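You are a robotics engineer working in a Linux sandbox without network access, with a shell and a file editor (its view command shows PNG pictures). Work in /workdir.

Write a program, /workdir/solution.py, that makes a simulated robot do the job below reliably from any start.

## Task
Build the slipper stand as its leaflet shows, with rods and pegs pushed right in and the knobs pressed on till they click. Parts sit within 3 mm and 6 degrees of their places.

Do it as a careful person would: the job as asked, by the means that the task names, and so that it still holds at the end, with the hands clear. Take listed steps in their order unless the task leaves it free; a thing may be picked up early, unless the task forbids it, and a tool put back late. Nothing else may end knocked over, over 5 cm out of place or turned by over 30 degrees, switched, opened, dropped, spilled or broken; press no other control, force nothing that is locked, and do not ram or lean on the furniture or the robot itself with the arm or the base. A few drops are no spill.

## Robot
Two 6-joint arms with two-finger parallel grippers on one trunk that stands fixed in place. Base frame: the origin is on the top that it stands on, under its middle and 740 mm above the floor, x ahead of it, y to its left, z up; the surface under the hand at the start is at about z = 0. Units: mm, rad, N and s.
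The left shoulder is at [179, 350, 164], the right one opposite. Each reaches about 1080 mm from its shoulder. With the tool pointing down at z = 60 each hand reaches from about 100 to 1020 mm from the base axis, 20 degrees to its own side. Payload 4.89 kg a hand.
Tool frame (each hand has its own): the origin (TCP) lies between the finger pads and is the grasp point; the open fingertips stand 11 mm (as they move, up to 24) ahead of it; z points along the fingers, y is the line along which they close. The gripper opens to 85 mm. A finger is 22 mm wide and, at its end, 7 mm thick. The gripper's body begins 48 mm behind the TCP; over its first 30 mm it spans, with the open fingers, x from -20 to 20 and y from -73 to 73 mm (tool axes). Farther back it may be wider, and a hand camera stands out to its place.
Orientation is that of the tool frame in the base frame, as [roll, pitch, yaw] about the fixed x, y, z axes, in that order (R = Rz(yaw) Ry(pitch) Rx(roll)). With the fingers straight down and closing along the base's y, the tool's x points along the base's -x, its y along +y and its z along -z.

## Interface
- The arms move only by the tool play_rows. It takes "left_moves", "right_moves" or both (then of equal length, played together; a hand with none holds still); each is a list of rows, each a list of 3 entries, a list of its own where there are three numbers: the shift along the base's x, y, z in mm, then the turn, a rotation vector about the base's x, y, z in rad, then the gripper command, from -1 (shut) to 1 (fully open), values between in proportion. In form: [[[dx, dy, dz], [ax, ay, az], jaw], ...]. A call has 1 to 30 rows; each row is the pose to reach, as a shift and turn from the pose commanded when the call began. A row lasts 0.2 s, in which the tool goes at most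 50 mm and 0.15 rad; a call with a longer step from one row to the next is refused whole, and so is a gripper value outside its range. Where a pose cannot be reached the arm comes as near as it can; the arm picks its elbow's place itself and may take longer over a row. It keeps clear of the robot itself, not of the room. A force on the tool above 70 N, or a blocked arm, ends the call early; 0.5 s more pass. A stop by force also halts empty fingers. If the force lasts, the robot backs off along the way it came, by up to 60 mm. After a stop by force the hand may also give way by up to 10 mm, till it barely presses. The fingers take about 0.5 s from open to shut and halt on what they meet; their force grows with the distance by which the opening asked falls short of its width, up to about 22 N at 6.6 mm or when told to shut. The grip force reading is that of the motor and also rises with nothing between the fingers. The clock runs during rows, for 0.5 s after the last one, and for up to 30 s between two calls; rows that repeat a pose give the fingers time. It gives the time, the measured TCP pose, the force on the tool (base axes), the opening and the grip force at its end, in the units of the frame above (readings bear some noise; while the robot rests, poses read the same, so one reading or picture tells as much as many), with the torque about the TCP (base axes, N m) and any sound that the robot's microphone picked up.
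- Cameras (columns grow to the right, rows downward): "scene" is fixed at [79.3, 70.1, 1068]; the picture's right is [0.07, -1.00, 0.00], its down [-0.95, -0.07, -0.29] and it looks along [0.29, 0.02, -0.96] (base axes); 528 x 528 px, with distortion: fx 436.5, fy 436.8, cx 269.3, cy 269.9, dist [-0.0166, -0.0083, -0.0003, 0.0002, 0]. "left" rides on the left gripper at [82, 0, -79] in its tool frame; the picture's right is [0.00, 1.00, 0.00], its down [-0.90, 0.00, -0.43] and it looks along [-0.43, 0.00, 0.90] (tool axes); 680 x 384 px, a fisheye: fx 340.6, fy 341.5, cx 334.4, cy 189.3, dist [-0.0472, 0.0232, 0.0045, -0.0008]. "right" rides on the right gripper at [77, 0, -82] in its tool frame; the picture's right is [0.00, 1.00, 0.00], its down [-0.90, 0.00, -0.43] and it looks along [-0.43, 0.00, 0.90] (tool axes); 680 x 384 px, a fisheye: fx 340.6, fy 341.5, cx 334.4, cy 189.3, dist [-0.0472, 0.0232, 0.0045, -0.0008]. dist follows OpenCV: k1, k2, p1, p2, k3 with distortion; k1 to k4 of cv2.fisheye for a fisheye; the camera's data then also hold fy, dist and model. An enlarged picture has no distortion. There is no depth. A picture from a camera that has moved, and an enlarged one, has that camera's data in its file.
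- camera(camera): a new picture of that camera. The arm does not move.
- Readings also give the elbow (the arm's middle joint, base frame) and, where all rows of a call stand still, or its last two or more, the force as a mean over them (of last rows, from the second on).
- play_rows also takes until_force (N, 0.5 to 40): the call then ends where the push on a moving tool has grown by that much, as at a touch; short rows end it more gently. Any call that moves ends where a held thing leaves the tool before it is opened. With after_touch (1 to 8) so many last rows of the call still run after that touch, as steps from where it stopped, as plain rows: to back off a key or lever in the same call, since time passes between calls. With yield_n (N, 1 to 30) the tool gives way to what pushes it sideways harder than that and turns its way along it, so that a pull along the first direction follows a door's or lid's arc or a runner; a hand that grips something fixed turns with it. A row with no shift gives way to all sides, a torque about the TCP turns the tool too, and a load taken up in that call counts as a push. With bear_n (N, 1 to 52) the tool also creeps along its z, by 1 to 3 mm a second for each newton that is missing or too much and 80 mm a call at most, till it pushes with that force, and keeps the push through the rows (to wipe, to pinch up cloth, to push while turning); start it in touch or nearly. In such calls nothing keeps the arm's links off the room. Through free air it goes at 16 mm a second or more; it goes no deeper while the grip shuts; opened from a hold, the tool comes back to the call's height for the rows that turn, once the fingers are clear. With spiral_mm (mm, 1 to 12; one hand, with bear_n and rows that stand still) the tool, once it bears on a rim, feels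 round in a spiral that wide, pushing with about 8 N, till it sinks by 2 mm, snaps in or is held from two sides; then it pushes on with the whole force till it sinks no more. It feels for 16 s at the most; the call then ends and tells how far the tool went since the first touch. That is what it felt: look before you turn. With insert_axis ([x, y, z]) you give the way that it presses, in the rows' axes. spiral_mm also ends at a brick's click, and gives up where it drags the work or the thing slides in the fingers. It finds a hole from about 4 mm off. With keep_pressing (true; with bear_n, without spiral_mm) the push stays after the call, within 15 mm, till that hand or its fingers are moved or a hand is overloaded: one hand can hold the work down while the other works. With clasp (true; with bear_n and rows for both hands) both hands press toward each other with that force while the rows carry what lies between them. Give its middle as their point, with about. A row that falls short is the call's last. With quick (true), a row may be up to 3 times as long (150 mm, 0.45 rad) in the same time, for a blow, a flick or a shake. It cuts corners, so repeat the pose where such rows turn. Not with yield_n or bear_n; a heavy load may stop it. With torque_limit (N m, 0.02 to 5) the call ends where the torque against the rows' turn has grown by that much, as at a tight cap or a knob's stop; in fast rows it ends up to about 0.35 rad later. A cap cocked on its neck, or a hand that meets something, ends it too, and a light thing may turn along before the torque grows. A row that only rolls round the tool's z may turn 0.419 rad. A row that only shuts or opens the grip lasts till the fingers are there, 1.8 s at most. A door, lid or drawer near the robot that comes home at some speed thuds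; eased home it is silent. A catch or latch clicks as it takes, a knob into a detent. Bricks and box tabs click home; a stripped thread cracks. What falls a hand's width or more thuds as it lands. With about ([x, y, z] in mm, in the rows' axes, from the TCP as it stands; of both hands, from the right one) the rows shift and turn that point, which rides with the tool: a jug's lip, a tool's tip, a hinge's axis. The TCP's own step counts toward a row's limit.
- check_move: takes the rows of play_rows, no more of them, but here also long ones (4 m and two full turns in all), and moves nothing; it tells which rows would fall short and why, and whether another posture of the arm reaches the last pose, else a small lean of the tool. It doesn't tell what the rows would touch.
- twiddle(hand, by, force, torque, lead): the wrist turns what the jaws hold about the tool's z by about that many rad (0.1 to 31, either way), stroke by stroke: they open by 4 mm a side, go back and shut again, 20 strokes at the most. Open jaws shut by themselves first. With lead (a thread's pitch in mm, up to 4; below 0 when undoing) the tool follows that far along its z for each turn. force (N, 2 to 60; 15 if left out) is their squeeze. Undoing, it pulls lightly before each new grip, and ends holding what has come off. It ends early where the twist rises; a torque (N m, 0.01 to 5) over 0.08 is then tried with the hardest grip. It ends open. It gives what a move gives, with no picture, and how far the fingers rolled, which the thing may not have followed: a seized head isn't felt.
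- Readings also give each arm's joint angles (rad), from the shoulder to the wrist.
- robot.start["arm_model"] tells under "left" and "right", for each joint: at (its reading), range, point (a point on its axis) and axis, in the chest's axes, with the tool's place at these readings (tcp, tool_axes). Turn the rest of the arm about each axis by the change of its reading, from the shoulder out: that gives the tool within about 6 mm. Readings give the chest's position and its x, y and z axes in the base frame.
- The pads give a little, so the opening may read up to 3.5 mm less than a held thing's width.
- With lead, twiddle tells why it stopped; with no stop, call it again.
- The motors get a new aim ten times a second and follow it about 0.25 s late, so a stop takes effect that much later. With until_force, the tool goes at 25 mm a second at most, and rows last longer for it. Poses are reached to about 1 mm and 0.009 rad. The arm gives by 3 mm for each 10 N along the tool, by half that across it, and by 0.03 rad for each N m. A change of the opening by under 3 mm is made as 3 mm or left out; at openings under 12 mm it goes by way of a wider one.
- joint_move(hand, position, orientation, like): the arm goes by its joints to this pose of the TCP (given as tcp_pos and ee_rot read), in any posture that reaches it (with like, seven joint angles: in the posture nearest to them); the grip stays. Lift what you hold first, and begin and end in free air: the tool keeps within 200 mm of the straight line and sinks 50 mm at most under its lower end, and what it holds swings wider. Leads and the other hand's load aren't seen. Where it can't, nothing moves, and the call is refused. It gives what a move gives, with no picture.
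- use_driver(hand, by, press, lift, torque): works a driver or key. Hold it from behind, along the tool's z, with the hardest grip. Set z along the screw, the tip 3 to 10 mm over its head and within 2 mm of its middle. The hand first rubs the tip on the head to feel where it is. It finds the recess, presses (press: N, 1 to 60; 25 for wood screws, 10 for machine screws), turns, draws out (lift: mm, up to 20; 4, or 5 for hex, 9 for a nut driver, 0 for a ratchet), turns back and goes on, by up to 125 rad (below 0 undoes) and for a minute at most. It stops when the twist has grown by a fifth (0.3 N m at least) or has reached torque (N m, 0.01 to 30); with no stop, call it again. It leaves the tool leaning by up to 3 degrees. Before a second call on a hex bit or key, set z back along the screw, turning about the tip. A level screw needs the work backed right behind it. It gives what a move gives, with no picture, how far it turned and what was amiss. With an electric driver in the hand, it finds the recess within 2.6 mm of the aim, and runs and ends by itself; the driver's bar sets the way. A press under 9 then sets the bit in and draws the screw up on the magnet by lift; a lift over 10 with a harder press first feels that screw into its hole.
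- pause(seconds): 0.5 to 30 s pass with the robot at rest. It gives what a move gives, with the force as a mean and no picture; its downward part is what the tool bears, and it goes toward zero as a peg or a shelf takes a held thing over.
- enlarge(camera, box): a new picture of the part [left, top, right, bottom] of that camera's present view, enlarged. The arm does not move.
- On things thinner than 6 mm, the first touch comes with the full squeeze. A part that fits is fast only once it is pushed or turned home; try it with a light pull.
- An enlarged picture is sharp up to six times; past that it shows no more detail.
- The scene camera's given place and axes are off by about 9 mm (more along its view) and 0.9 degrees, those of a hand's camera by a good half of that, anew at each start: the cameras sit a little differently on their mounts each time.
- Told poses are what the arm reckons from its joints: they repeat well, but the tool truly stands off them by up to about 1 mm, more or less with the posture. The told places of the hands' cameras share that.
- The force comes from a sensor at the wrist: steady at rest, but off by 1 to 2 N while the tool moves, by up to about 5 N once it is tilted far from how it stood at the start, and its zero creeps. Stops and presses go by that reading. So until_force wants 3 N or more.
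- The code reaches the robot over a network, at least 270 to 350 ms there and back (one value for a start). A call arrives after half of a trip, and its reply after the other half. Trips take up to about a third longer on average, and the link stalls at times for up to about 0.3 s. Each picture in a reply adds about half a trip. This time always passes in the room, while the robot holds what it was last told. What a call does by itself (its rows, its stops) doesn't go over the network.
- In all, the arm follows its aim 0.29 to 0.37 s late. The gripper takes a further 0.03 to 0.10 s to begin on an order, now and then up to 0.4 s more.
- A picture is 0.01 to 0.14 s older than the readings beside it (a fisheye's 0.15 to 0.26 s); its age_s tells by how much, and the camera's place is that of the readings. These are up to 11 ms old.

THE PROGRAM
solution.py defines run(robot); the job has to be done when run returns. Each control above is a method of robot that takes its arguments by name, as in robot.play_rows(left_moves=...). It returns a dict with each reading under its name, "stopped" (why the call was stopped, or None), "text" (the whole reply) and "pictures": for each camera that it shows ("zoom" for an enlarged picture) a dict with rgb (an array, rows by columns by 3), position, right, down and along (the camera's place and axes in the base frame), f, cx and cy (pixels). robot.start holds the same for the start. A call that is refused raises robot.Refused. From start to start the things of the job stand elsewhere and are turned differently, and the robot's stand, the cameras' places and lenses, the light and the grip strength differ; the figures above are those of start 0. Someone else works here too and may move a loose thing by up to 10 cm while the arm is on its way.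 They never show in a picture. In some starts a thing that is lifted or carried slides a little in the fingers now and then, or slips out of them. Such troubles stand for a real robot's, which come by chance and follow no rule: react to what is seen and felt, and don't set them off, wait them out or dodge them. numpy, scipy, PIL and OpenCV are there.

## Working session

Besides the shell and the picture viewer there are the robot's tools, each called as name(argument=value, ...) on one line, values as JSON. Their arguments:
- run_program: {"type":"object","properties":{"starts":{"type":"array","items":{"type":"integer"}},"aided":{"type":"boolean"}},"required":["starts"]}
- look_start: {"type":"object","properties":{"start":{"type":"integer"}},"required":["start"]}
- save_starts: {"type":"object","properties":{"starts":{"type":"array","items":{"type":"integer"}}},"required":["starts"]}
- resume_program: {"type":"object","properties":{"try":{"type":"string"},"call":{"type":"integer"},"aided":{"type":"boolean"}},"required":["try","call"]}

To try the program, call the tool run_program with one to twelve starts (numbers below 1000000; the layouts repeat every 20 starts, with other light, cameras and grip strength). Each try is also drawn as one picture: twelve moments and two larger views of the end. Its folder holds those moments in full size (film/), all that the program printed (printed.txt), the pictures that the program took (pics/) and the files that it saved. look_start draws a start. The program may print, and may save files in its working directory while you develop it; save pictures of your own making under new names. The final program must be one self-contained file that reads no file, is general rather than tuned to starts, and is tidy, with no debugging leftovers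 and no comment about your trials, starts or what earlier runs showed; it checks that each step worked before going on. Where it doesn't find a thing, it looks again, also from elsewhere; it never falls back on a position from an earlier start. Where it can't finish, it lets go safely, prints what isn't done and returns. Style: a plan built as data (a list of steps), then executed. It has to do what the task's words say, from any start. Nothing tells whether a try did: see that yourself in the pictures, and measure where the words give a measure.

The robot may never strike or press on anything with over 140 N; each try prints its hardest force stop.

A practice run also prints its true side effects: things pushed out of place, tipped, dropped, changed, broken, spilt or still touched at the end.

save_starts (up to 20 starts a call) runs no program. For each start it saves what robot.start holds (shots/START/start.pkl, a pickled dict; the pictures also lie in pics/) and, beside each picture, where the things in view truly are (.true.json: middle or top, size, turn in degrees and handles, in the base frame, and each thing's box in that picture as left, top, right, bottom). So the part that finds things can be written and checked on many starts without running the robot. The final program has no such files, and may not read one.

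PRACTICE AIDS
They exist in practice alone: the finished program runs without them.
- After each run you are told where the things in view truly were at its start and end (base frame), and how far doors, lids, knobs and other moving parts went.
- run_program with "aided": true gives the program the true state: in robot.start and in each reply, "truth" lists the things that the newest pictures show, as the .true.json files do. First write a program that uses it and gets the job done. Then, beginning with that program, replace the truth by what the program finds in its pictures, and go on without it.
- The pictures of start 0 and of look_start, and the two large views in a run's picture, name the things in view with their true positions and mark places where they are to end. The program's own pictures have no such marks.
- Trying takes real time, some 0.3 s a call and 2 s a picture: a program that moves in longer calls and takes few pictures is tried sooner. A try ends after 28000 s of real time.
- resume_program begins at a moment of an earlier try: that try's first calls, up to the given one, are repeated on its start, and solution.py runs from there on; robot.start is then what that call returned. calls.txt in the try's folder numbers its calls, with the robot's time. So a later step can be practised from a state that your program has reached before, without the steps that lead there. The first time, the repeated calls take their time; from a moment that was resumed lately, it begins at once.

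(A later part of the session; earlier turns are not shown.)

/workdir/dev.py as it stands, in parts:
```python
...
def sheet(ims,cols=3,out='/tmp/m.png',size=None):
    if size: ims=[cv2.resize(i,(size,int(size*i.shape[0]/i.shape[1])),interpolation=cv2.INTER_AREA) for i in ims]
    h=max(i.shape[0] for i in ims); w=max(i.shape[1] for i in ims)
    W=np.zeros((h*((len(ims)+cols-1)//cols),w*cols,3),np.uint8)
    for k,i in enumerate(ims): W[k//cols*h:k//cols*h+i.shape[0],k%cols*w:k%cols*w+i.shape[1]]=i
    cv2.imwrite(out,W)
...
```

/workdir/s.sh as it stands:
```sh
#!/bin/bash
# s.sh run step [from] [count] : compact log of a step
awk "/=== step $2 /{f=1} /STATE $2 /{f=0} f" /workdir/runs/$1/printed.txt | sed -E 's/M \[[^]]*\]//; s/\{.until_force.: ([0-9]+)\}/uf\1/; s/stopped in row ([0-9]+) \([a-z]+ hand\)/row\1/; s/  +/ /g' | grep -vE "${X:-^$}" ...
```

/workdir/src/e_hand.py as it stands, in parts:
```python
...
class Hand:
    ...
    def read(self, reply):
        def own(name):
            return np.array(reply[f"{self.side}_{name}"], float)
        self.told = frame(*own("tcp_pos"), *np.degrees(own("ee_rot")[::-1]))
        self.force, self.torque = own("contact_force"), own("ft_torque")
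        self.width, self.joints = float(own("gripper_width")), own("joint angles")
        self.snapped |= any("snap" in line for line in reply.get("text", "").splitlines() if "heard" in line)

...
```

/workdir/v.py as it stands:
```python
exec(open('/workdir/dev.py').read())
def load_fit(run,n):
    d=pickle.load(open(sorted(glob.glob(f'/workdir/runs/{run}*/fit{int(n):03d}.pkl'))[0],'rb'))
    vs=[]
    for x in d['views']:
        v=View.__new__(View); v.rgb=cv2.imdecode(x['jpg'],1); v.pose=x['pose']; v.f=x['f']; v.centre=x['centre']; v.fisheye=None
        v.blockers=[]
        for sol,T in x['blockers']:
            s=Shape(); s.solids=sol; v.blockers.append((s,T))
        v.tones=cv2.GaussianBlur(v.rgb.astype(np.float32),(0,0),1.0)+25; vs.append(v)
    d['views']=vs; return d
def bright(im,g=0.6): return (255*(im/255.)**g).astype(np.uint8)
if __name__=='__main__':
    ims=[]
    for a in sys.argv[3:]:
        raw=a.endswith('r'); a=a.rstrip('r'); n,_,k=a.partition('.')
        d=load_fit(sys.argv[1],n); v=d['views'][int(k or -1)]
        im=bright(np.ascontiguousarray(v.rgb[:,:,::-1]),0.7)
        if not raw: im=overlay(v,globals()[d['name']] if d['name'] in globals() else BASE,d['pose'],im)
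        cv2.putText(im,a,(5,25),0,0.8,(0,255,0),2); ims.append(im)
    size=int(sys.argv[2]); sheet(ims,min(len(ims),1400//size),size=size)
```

```bash
cd /workdir && W=150 X='fit[0-9]+ BASE' ./s.sh 027_start7 6 24 26; echo ....;  W=150 X='fit[0-9]+' ./s.sh 027_start5 8 1 34
```

```text
 #274 l n2 [410.9, 224.3, 139.7] F [0.3, 0.2, -0.8] w 22.0 
 fit172 KNOB~ (412.6 217.8 115.3|y-88.5 p0.4 r8.1) 0.79
 fit173 KNOB (412.6 218.0 115.6|y-88.6 p0.3 r8.1) 0.82
load (-6.2 1.0 24.1|y-180.0 p-0.9 r-172.0) 0.79
 #276 l n1 uf5 [411.7, 220.0, 140.5] F [-0.3, 0.7, -1.3] w 22.0 
 #277 l n1 uf5 [411.6, 217.5, 140.6] F [-0.7, 0.6, 0.0] w 22.0 
lined (-117.5 54.6 116.6|y0.2 p0.3 r8.2) [-105.02 54.66 116.49]
 #278 l n3 uf5 [411.2, 208.9, 140.5] F [0.4, 1.5, -0.8] w 22.0 row3: TOUCH
part (-109.0 54.1 116.5|y0.2 p0.4 r8.3) 9.5
 #279 l n4 uf15 [410.9, 227.2, 140.2] F [-0.6, 0.1, -0.6] w 22.0 
 fit174 KNOB~ (412.6 220.5 116.3|y-88.6 p0.5 r8.1) 0.75
 fit175 KNOB (412.6 220.6 116.5|y-88.6 p0.4 r8.1) 0.75
load (-6.0 1.0 23.9|y-179.9 p-1.0 r-172.0) 0.75
 #282 l n2 [410.8, 224.1, 140.2] F [0.1, 0.4, -0.4] w 22.0 
 fit176 KNOB~ (412.5 217.9 116.4|y-88.6 p0.0 r8.0) 0.79
 fit177 KNOB (412.5 218.0 116.6|y-88.6 p-0.1 r8.0) 0.79
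load (-5.9 1.0 23.7|y-179.9 p-1.0 r-172.0) 0.79
 #284 l n1 uf5 [412.1, 219.5, 138.9] F [-0.5, 0.9, -0.8] w 22.0 
 #285 l n1 uf5 [411.1, 217.4, 140.0] F [-0.8, 1.2, -0.4] w 22.0 
lined (-117.5 54.2 116.4|y0.2 p-0.1 r8.2) [-105.02 54.22 116.45]
 #286 l n3 uf5 [411.3, 208.8, 139.9] F [0.5, 0.9, -0.9] w 22.0 row3: TOUCH
part (-108.9 54.2 116.3|y0.2 p-0.1 r8.2) 9.4
 #287 l n4 uf15 [410.2, 226.6, 139.9] F [-0.1, 0.3, -0.1] w 22.0 
 fit178 KNOB~ (411.8 220.0 116.5|y-88.6 p-0.0 r8.0) 0.75
 fit179 KNOB (411.8 220.2 116.8|y-88.6 p-0.2 r8.0) 0.75
load (-5.7 1.1 23.5|y-179.9 p-1.0 r-172.0) 0.75
....
=== step 8 side boards upright
 #437 l n9 [378.6, 386.5, 330.2] F [-0.5, -1.0, -0.4] w 85.3 
 #438 r n10 [296.2, 72.2, 302.5] F [0.5, -0.4, 0.0] w 85.3 
 #440 r n4 [332.3, -13.5, 206.8] F [0.1, -0.4, 0.1] w 43.7 
 #441 r n7 uf5 [332.1, -13.3, 171.8] F [0.0, -0.2, 0.4] w 43.7 
 #442 r n3 [332.1, -13.1, 171.5] F [0.2, 0.7, 0.9] w 12.0 
 #443 r n3 [332.2, -13.0, 171.5] F [0.1, -0.8, 0.2] w 29.6 
 #444 r n1 [332.5, -13.5, 216.3] F [0.0, -0.3, 0.0] w 29.6 
 #445 r n6 [348.2, 148.2, 206.4] F [0.6, 0.1, 0.8] w 43.7 
 #446 r n7 uf5 [348.4, 148.0, 171.2] F [0.4, 0.0, 0.1] w 43.7 
 #447 r n3 [348.3, 148.2, 171.3] F [0.0, 0.6, 0.7] w 12.0 
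 #448 r n3 [348.4, 148.3, 171.3] F [-0.2, -0.5, 0.5] w 29.6 
 #449 r n1 [347.9, 147.7, 216.1] F [0.9, -0.4, -0.3] w 29.6 
 #450 r n4 [296.6, 71.3, 302.7] F [0.2, -0.1, 0.5] w 84.8 
is right side board (-0.1 0.1 0.7|y-0.1 p0.0 r-0.1) 0.85
is left side board (0.3 -0.3 -0.1|y-0.0 p1.8 r-0.1) 0.88
 #452 r n5 [301.1, 45.5, 302.7] F [0.6, -0.1, 0.2] w 84.8 
is left side board (0.4 -0.4 0.3|y0.0 p1.7 r-0.1) 0.9
 #454 r n7 [300.7, 86.2, 303.0] F [0.8, -0.6, 0.4] w 84.8 
is left side board (0.2 -0.3 -0.0|y-0.0 p2.0 r-0.0) 0.66
TROUBLE a side board leans
=== step 8 side boards upright
 #458 r n3 [295.7, 71.8, 303.3] F [0.8, -0.5, 0.1] w 84.8 
 #460 r n4 [332.4, -13.7, 206.7] F [0.1, -0.4, 0.0] w 44.3 
 #461 r n7 uf5 [332.0, -13.7, 171.3] F [0.4, -0.2, 0.5] w 44.3 
 #462 r n3 [332.3, -12.9, 171.5] F [0.5, 1.4, 0.4] w 12.0 
 #463 r n3 [332.3, -12.9, 171.4] F [0.3, -0.5, -0.1] w 29.6 
 #464 r n1 [331.6, -13.4, 216.6] F [0.3, -0.3, 0.3] w 29.6 
 #465 r n6 [347.6, 148.4, 206.6] F [0.2, -1.0, 0.0] w 43.7 
 #466 r n7 uf5 [347.4, 147.7, 171.6] F [-0.2, -0.3, 0.4] w 43.7 
 #467 r n3 [347.4, 147.9, 171.7] F [0.3, 0.2, 0.7] w 12.0 
 #468 r n3 [348.3, 147.6, 171.6] F [0.3, -0.7, 0.3] w 29.6 
 #469 r n1 [348.3, 147.5, 216.1] F [0.4, -0.2, 0.2] w 29.6 
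 #470 r n4 [295.9, 71.4, 302.3] F [0.8, -0.4, 0.0] w 84.8 
```

```bash
cd /workdir && ls runs/027_start10/pics | wc -l; grep -n "enlarge" runs/027_start10/calls.txt | awk -F'[: ]+' '$2>225 && $2<262' | cut -c1-120; grep -E "STATE" runs/027_start10/printed.txt | tr '\n' ';'; ls runs/027_start10/pics | grep png | sed -n 60,90p | tr '\n' ' '; cat shots/14/pics/*scene*.true.json | python -c "
import json,sys
for t in json.load(sys.stdin): print({k:v for k,v in t.items() if k not in('box',)})" | cut -c1-200
```

```text
256
226:226 381.3 s enlarge
231:231 388.2 s enlarge
233:233 391.6 s enlarge
235:235 395.0 s enlarge
237:237 397.0 s enlarge
239:239 400.4 s enlarge
241:241 403.8 s enlarge
254:254 429.2 s enlarge
257:257 435.6 s enlarge
STATE 0 after call 59;STATE 1 after call 83;STATE 2 after call 107;STATE 3 after call 131;STATE 4 after call 185;STATE 5 after call 254;STATE 6 after call 293;STATE 7 after call 329;STATE 8 after call 344;STATE 9 after call 369;STATE 10 after call 396;STATE 11 after call 433;STATE 12 after call 448;STATE 13 after call 473;STATE 14 after call 497;220_zoom.png 222_zoom.png 226_zoom.png 228_zoom.png 235_zoom.png 238_zoom.png 240_zoom.png 242_zoom.png 244_zoom.png 246_zoom.png 254_zoom.png 256_zoom.png 258_zoom.png 260_zoom.png 263_zoom.png 265_zoom.png 270_zoom.png 272_zoom.png 274_zoom.png 276_zoom.png 279_zoom.png 281_zoom.png 295_zoom.png 298_zoom.png 303_zoom.png 305_zoom.png 316_zoom.png 318_zoom.png 337_zoom.png 339_zoom.png 342_zoom.png Traceback (most recent call last):
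  File "<string>", line 3, in <module>
    for t in json.load(sys.stdin): print({k:v for k,v in t.items() if k not in('box',)})
                                                         ^^^^^^^
AttributeError: 'str' object has no attribute 'items'
```

```bash
cd /workdir && python - <<'E'
exec(open('dev.py').read())
import json
print(sorted(os.listdir('runs/027_start10/pics'))[-60:][::2])
sheet([cv2.imread('runs/027_start10/pics/%s_zoom.png'%n) for n in ('254','295')],2)
d=json.load(open(glob.glob('shots/14/pics/*scene*.true.json')[0])); print(d.keys())
for k,v in d.items(): print(k,str(v)[:900])
E
```

```text
['398_zoom.json', '405_zoom.json', '407_zoom.json', '417_zoom.json', '419_zoom.json', '422_zoom.json', '424_zoom.json', '432_zoom.json', '434_zoom.json', '445_zoom.json', '448_zoom.json', '452_zoom.json', '455_zoom.json', '462_zoom.json', '464_zoom.json', '470_zoom.json', '472_zoom.json', '484_zoom.json', '500_zoom.json', '502_zoom.json', '505_zoom.json', '507_zoom.json', '514_zoom.json', '516_zoom.json', '525_zoom.json', '528_zoom.json', '530_zoom.json', '532_zoom.json', '547_zoom.json', '550_zoom.json']
dict_keys(['time_s', 'things'])
time_s 0.0
things [{'name': 'slipper stand base', 'centre': [186.0, -14.0, 12.0], 'size': [210.0, 150.0, 24.0], 'yaw': -102.0, 'tilt': 0, 'foot_top_z': [0.0, 24.0], 'box': [197, 288, 306, 381]}, {'name': 'heel plate', 'centre': [313.0, 254.0, 20.0], 'size': [130.0, 120.0, 30.0], 'yaw': -90.0, 'tilt': 0, 'foot_top_z': [5.0, 35.0], 'box': [118, 243, 181, 296]}, {'name': 'cross rail', 'centre': [319.0, -295.0, 19.0], 'size': [200.0, 44.0, 14.0], 'yaw': 90.0, 'tilt': 20, 'foot_top_z': [5.0, 33.0], 'box': [335, 278, 422, 306]}, {'name': 'slipper sign', 'centre': [361.0, -256.0, 22.0], 'size': [90.0, 4.0, 32.0], 'yaw': -90.0, 'tilt': 0,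 'foot_top_z': [6.0, 38.0], 'box': [343, 268, 382, 277]}, {'name': 'side board', 'centre': [307.0, 427.0, 86.0], 'size': [12.0, 140.0, 160.0], 'yaw': -90.0, 'tilt': 0, 'foot_top_z': [6.0, 166.0], 'box': [49, 214, 87, 288]}, {'name': 'brass rod', 'centre': [180.0, -318.0, 22.0], '
```

View /tmp/m.png

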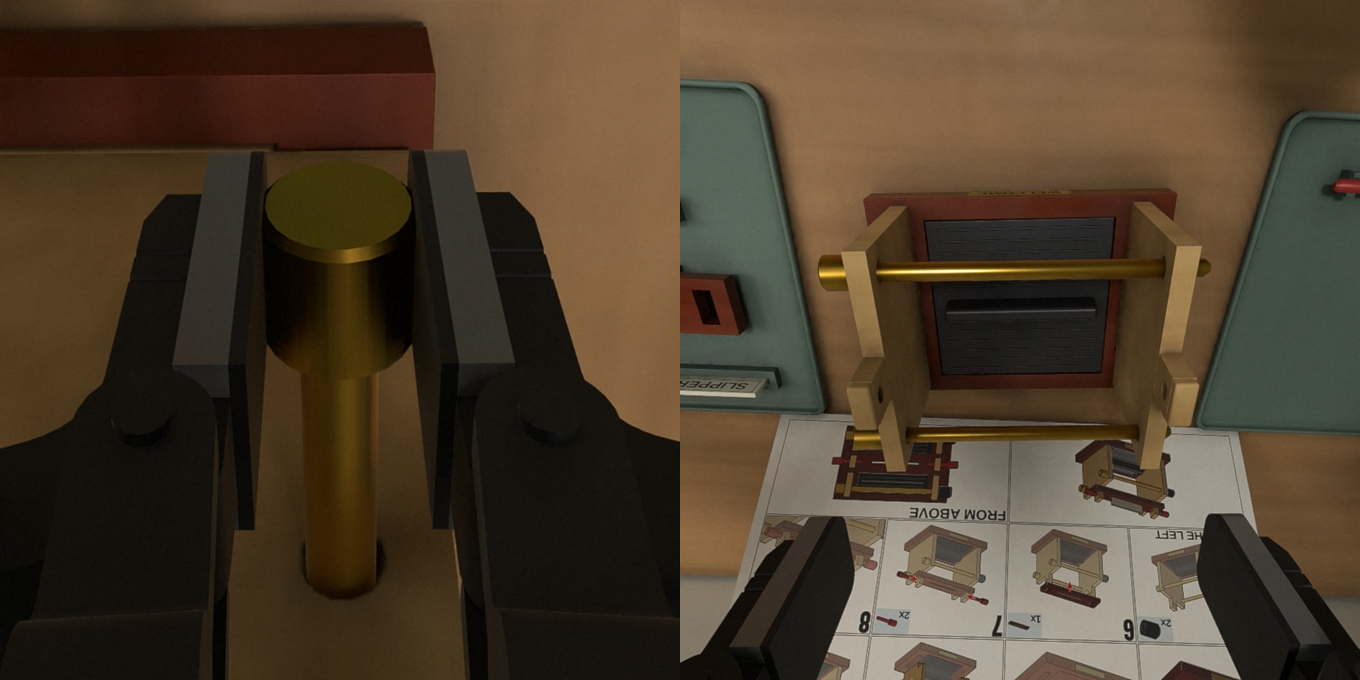

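```bash
cd /workdir && python - <<'E'
exec(open('dev.py').read())
sheet([cv2.imread('runs/027_start10/pics/%s_zoom.png'%n) for n in ('298','455')],2)
E
```

```text
(no output)
```

View /tmp/m.png

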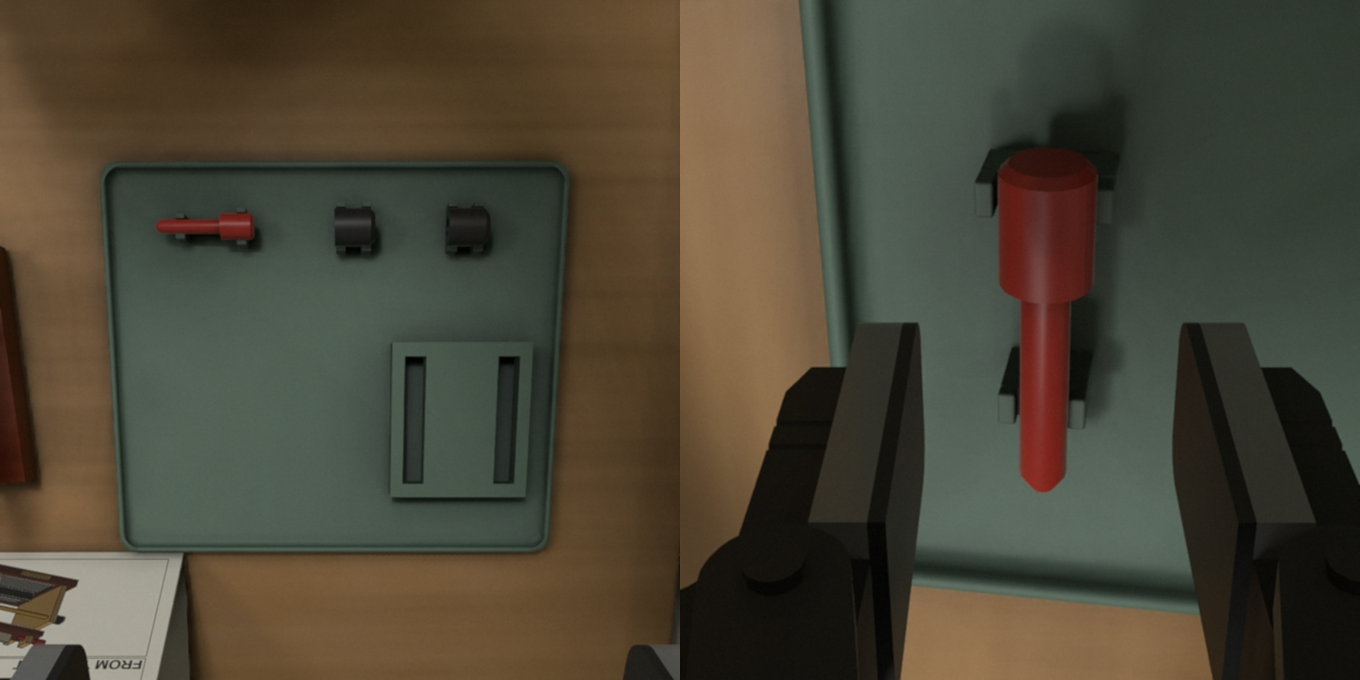

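```bash
cd /workdir && grep -E "TROUBLE" runs/0[12]*/printed.txt | sed -E 's#runs/##; s#/printed.txt##' | grep -E "hand|was" | cut -c1-140 | uniq -c; grep -c thud runs/*/printed.txt | grep -v ':0'
```

```text
      1 011_start0:TROUBLE the right hand was stopped: stopped in row 2 (right hand): the held thing left the tool; the commanded pose is now the me
      1 016_start0:TROUBLE the left hand was stopped: out of reach
      1 021_start0:TROUBLE the heel plate is not in the hand
      1 027_start13:TROUBLE the right hand was stopped: stopped in row 11 (right hand): the held thing left the tool; the commanded pose is now the 
      2 027_start13:TROUBLE the peg is not where it was
      1 027_start6:TROUBLE the right hand was stopped: stopped in row 5 (right hand): the held thing left the tool; the commanded pose is now the me
      1 027_start9:TROUBLE the peg is not in the hand
runs/015_start0/printed.txt:2
runs/027_start13/printed.txt:1
runs/027_start6/printed.txt:1
```

```bash
cd /workdir && grep -B9 -A14 "is not in the hand" runs/021_start0/printed.txt | cut -c1-190; grep -B3 -A2 thud runs/015_start0/printed.txt | cut -c1-200;  W=170 ./s.sh 027_start9 11 1 18
```

```text
   fit065 PLATE (436.1 366.1 5.2|y-92.8 p-0.0 r-0.0) 0.90
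   #71 l n2  [435.8, 367.1, 83.5] F [-0.2, 0.3, 0.6] M [-0.05, -0.02, 0.04] w 39.9 
   fit066 PLATE (436.1 366.0 5.1|y-92.7 p-0.0 r0.1) 0.92
   #73 l n1  [435.6, 367.4, 66.1] F [-0.3, 0.3, 0.0] M [-0.05, -0.05, 0.03] w 39.9 
   #74 l n6 {'until_force': 5} [435.8, 367.5, 37.7] F [-0.1, 0.5, -0.1] M [-0.08, 0.0, 0.05] w 39.9 
   #75 l n3  [435.7, 367.5, 37.9] F [-0.5, -0.4, -0.1] M [0.06, -0.13, 0.04] w 9.9 
width 9.9 force [-0.5 -0.4 -0.1]
   #76 l n3  [435.4, 367.6, 68.2] F [-0.7, 0.0, -0.4] M [-0.01, -0.09, 0.03] w 0.0 
width 0.0 force [-0.6 -0.1 -0.6] [ 0.02 -0.08  0.02]
TROUBLE the heel plate is not in the hand
   #78 l n3  [435.4, 367.6, 68.1] F [-0.4, 0.1, -0.5] M [-0.01, -0.06, 0.02] w 22.0 
   #79 l n2  [435.6, 367.4, 148.2] F [-0.7, 0.6, -0.8] M [-0.11, -0.08, 0.02] w 22.0 
=== step 1 heel plate
   #80 l n18  [454.3, 429.5, 422.5] F [-0.4, 0.0, -0.2] M [-0.01, -0.06, 0.02] w 85.1 
found heel plate [(0.72, '(437.0 365.0 5.0|y88.9 p0.0 r0.0)')]
   #83 l n13  [436.5, 366.5, 167.7] F [-0.5, 0.5, -0.1] M [-0.09, -0.05, 0.03] w 40.7 
   fit067 PLATE (436.7 365.1 5.3|y-92.0 p-0.0 r-0.0) 0.90
   #85 l n2  [436.3, 366.6, 83.4] F [-0.7, -0.1, 0.1] M [0.0, -0.09, 0.04] w 40.7 
   fit068 PLATE (436.7 365.1 5.2|y-91.9 p-0.2 r0.1) 0.94
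   #87 l n1  [436.0, 366.7, 66.5] F [-0.3, 0.6, 0.4] M [-0.11, -0.03, 0.02] w 40.7 
   #88 l n6 {'until_force': 5} [436.1, 366.6, 37.7] F [-0.6, 0.9, 0.1] M [-0.12, -0.09, 0.05] w 40.7 
   #89 l n3  [436.2, 366.6, 38.1] F [0.4, 0.8, 0.6] M [-0.07, -0.08, 0.03] w 9.9 
width 9.9 force [0.4 0.8 0.6]
   #90 l n3  [435.9, 366.4, 68.1] F [0.2, 0.4, -1.3] M [-0.07, 0.03, 0.01] w 9.9 
part (31.4 54.0 117.6|y-1.0 p-0.1 r0.4) [-71.59  55.72 117.44]
   #25 r n4 {'until_force': 5} [438.4, -2.8, 132.9] F [2.8, -5.4, -0.3] M [-0.03, -0.25, -0.57] w 25.1 
part (13.6 54.5 117.0|y-1.1 p-0.4 r0.4) 11.651738830992628
   #26 r n3  [438.9, -3.2, 133.0] F [-0.1, -0.6, -0.1] M [0.09, -0.03, 0.0] w 34.6 heard: thud
   #27 r n2  [437.1, -1.3, 192.7] F [-0.2, -0.4, -0.9] M [0.07, -0.03, -0.01] w 34.6 
   #28 r n5  [437.8, -32.4, 132.8] F [-0.2, -0.3, -0.3] M [0.03, -0.05, 0.0] w 0.0 
--
part (31.6 -54.2 115.9|y0.2 p-0.1 r-0.1) [-71.42 -54.63 115.66]
   #55 r n4 {'until_force': 5} [333.1, 4.8, 130.7] F [0.1, -0.5, -0.4] M [0.0, -0.01, 0.0] w 18.2 
part (11.8 -53.3 116.0|y0.2 p-0.1 r-0.1) 9.783580106656458
   #56 r n3  [333.0, 4.7, 130.7] F [0.0, -0.1, 0.2] M [0.0, -0.03, 0.01] w 33.4 heard: thud
   #57 r n2  [333.1, 4.9, 191.1] F [0.0, -0.2, -0.5] M [0.02, -0.02, -0.01] w 33.4 
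   #58 r n5  [330.1, -25.8, 133.0] F [-0.1, -0.2, 0.1] M [0.02, -0.03, 0.02] w 0.0 
=== step 11 left peg
 #420 r n11 [379.5, -330.1, 330.1] F [-0.7, 0.4, -1.1] w 85.1 head pan, tilt: [0.253, 1.11]
 #421 l n3 [372.9, 423.6, 422.8] F [0.1, -1.0, -0.5] w 85.1 head pan, tilt: [0.253, 1.11]
found peg [(0.74, '(211.0 342.5 22.3|y91.7 p0.0 r0.0)')]
lean 28 171
 #431 l n15 [281.8, 365.8, 157.2] F [0.4, -0.6, 0.9] w 29.7 head pan, tilt: [0.253, 1.11]
 fit195 PEG (212.3 344.0 22.3|y90.0 p0.1 r-0.0) 0.95
 #433 l n2 [243.6, 365.6, 82.1] F [0.6, -0.6, 1.2] w 29.7 head pan, tilt: [0.253, 1.11]
 fit196 PEG (212.1 343.8 21.9|y90.1 p0.3 r-0.0) 0.95
 #435 l n1 [235.8, 364.9, 67.4] F [0.5, -0.2, 0.3] w 29.7 head pan, tilt: [0.253, 1.11]
 #436 l n6 uf5 [222.3, 365.2, 41.7] F [0.2, -0.4, 0.8] w 29.7 head pan, tilt: [0.253, 1.11]
 #437 l n3 [226.0, 365.8, 48.2] F [3.9, -0.3, 21.3] w 0.0 head pan, tilt: [0.253, 1.11]
width 0.0 force [ 3.9 -0.3 21.3]
 #438 l n3 [222.4, 364.7, 72.4] F [0.1, -0.5, 0.1] w 0.0 head pan, tilt: [0.253, 1.11]
width 0.0 force [ 0.2 -0.3 0.1] [0.06 0.01 0. ]
TROUBLE the peg is not in the hand
 #442 l n3 [222.4, 364.8, 72.4] F [0.4, -0.4, 0.1] w 8.1 head pan, tilt: [0.253, 1.11]
 #443 l n20 uf15 [222.0, 364.6, 188.8] F [0.0, -0.4, 0.0] w 8.1 head pan, tilt: [0.253, 1.11]
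```

```bash
cd /workdir && python v.py 027_start7 460 169 170 171 && cp /tmp/m.png /tmp/a.png && W=140 ./s.sh 027_start12 1 1 32 | grep -E "fit|load"; grep -E "^cal" runs/027_start7/printed.txt
```

```text
 fit059 PLATE (410.5 257.8 5.1|y-85.9 p-0.0 r-0.0) 0.87
 fit060 PLATE (410.5 257.8 5.0|y-85.9 p0.0 r-0.0) 0.55
 fit061 PLATE~ (403.1 2.0 53.8|y-85.3 p-0.2 r0.2) 0.43
 fit062 PLATE (403.7 -2.9 53.6|y-85.1 p2.6 r0.2) 0.66
load (4.7 0.7 34.5|y-0.2 p-2.5 r179.9) 0.66
 fit063 BASE~ (401.6 0.8 0.1|y-85.2 p-0.0 r-0.0) 1.00
 fit064 PLATE~ (402.9 1.7 34.2|y-85.1 p-0.4 r0.1) 0.31
 fit065 PLATE (402.4 -1.0 44.4|y-85.3 p-0.5 r0.0) 0.94
load (8.1 1.4 23.8|y-0.1 p-1.7 r179.8) 0.94
 fit066 BASE~ (401.7 0.7 0.0|y-85.2 p-0.0 r-0.0) 0.98
 fit067 PLATE~ (402.6 -0.4 36.5|y-85.5 p1.2 r-0.1) 0.34
cal right [-1.43 -1.45  9.12] [-0.19 -0.52 -0.1  -0.25  0.04] [276.54  96.19 155.8 ] 0.1490952311653835
cal left [ 2.91 -2.99 -7.44] [ 0.07  0.56 -0.18 -0.18  0.02] [360.59  92.57 -88.85] 0.14005599545103442
```

View /tmp/a.png

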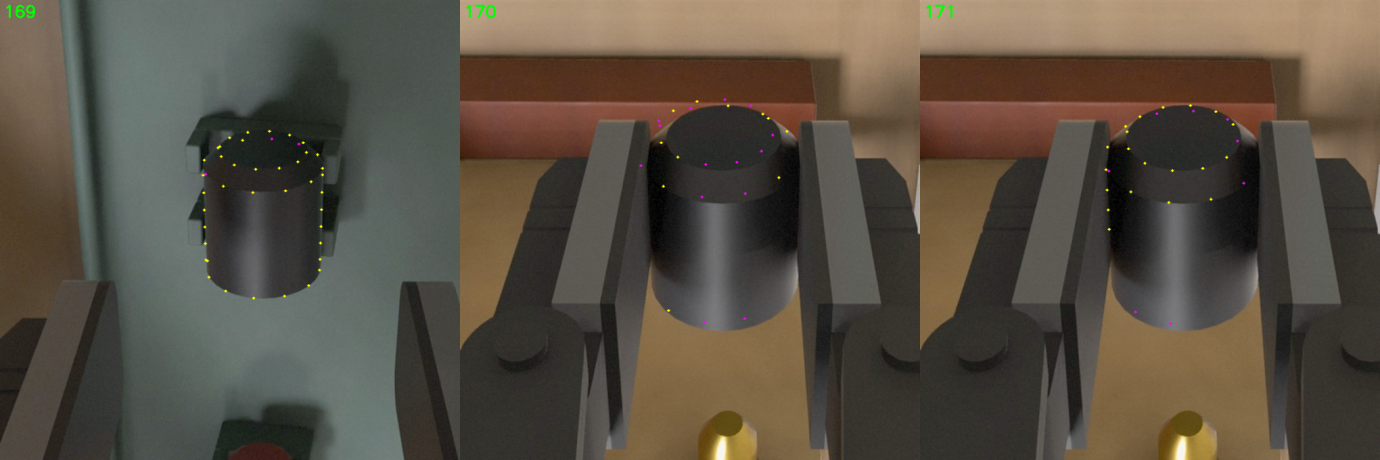

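```bash
cd /workdir && python v.py 027_start12 690 60 62
```

```text
(no output)
```

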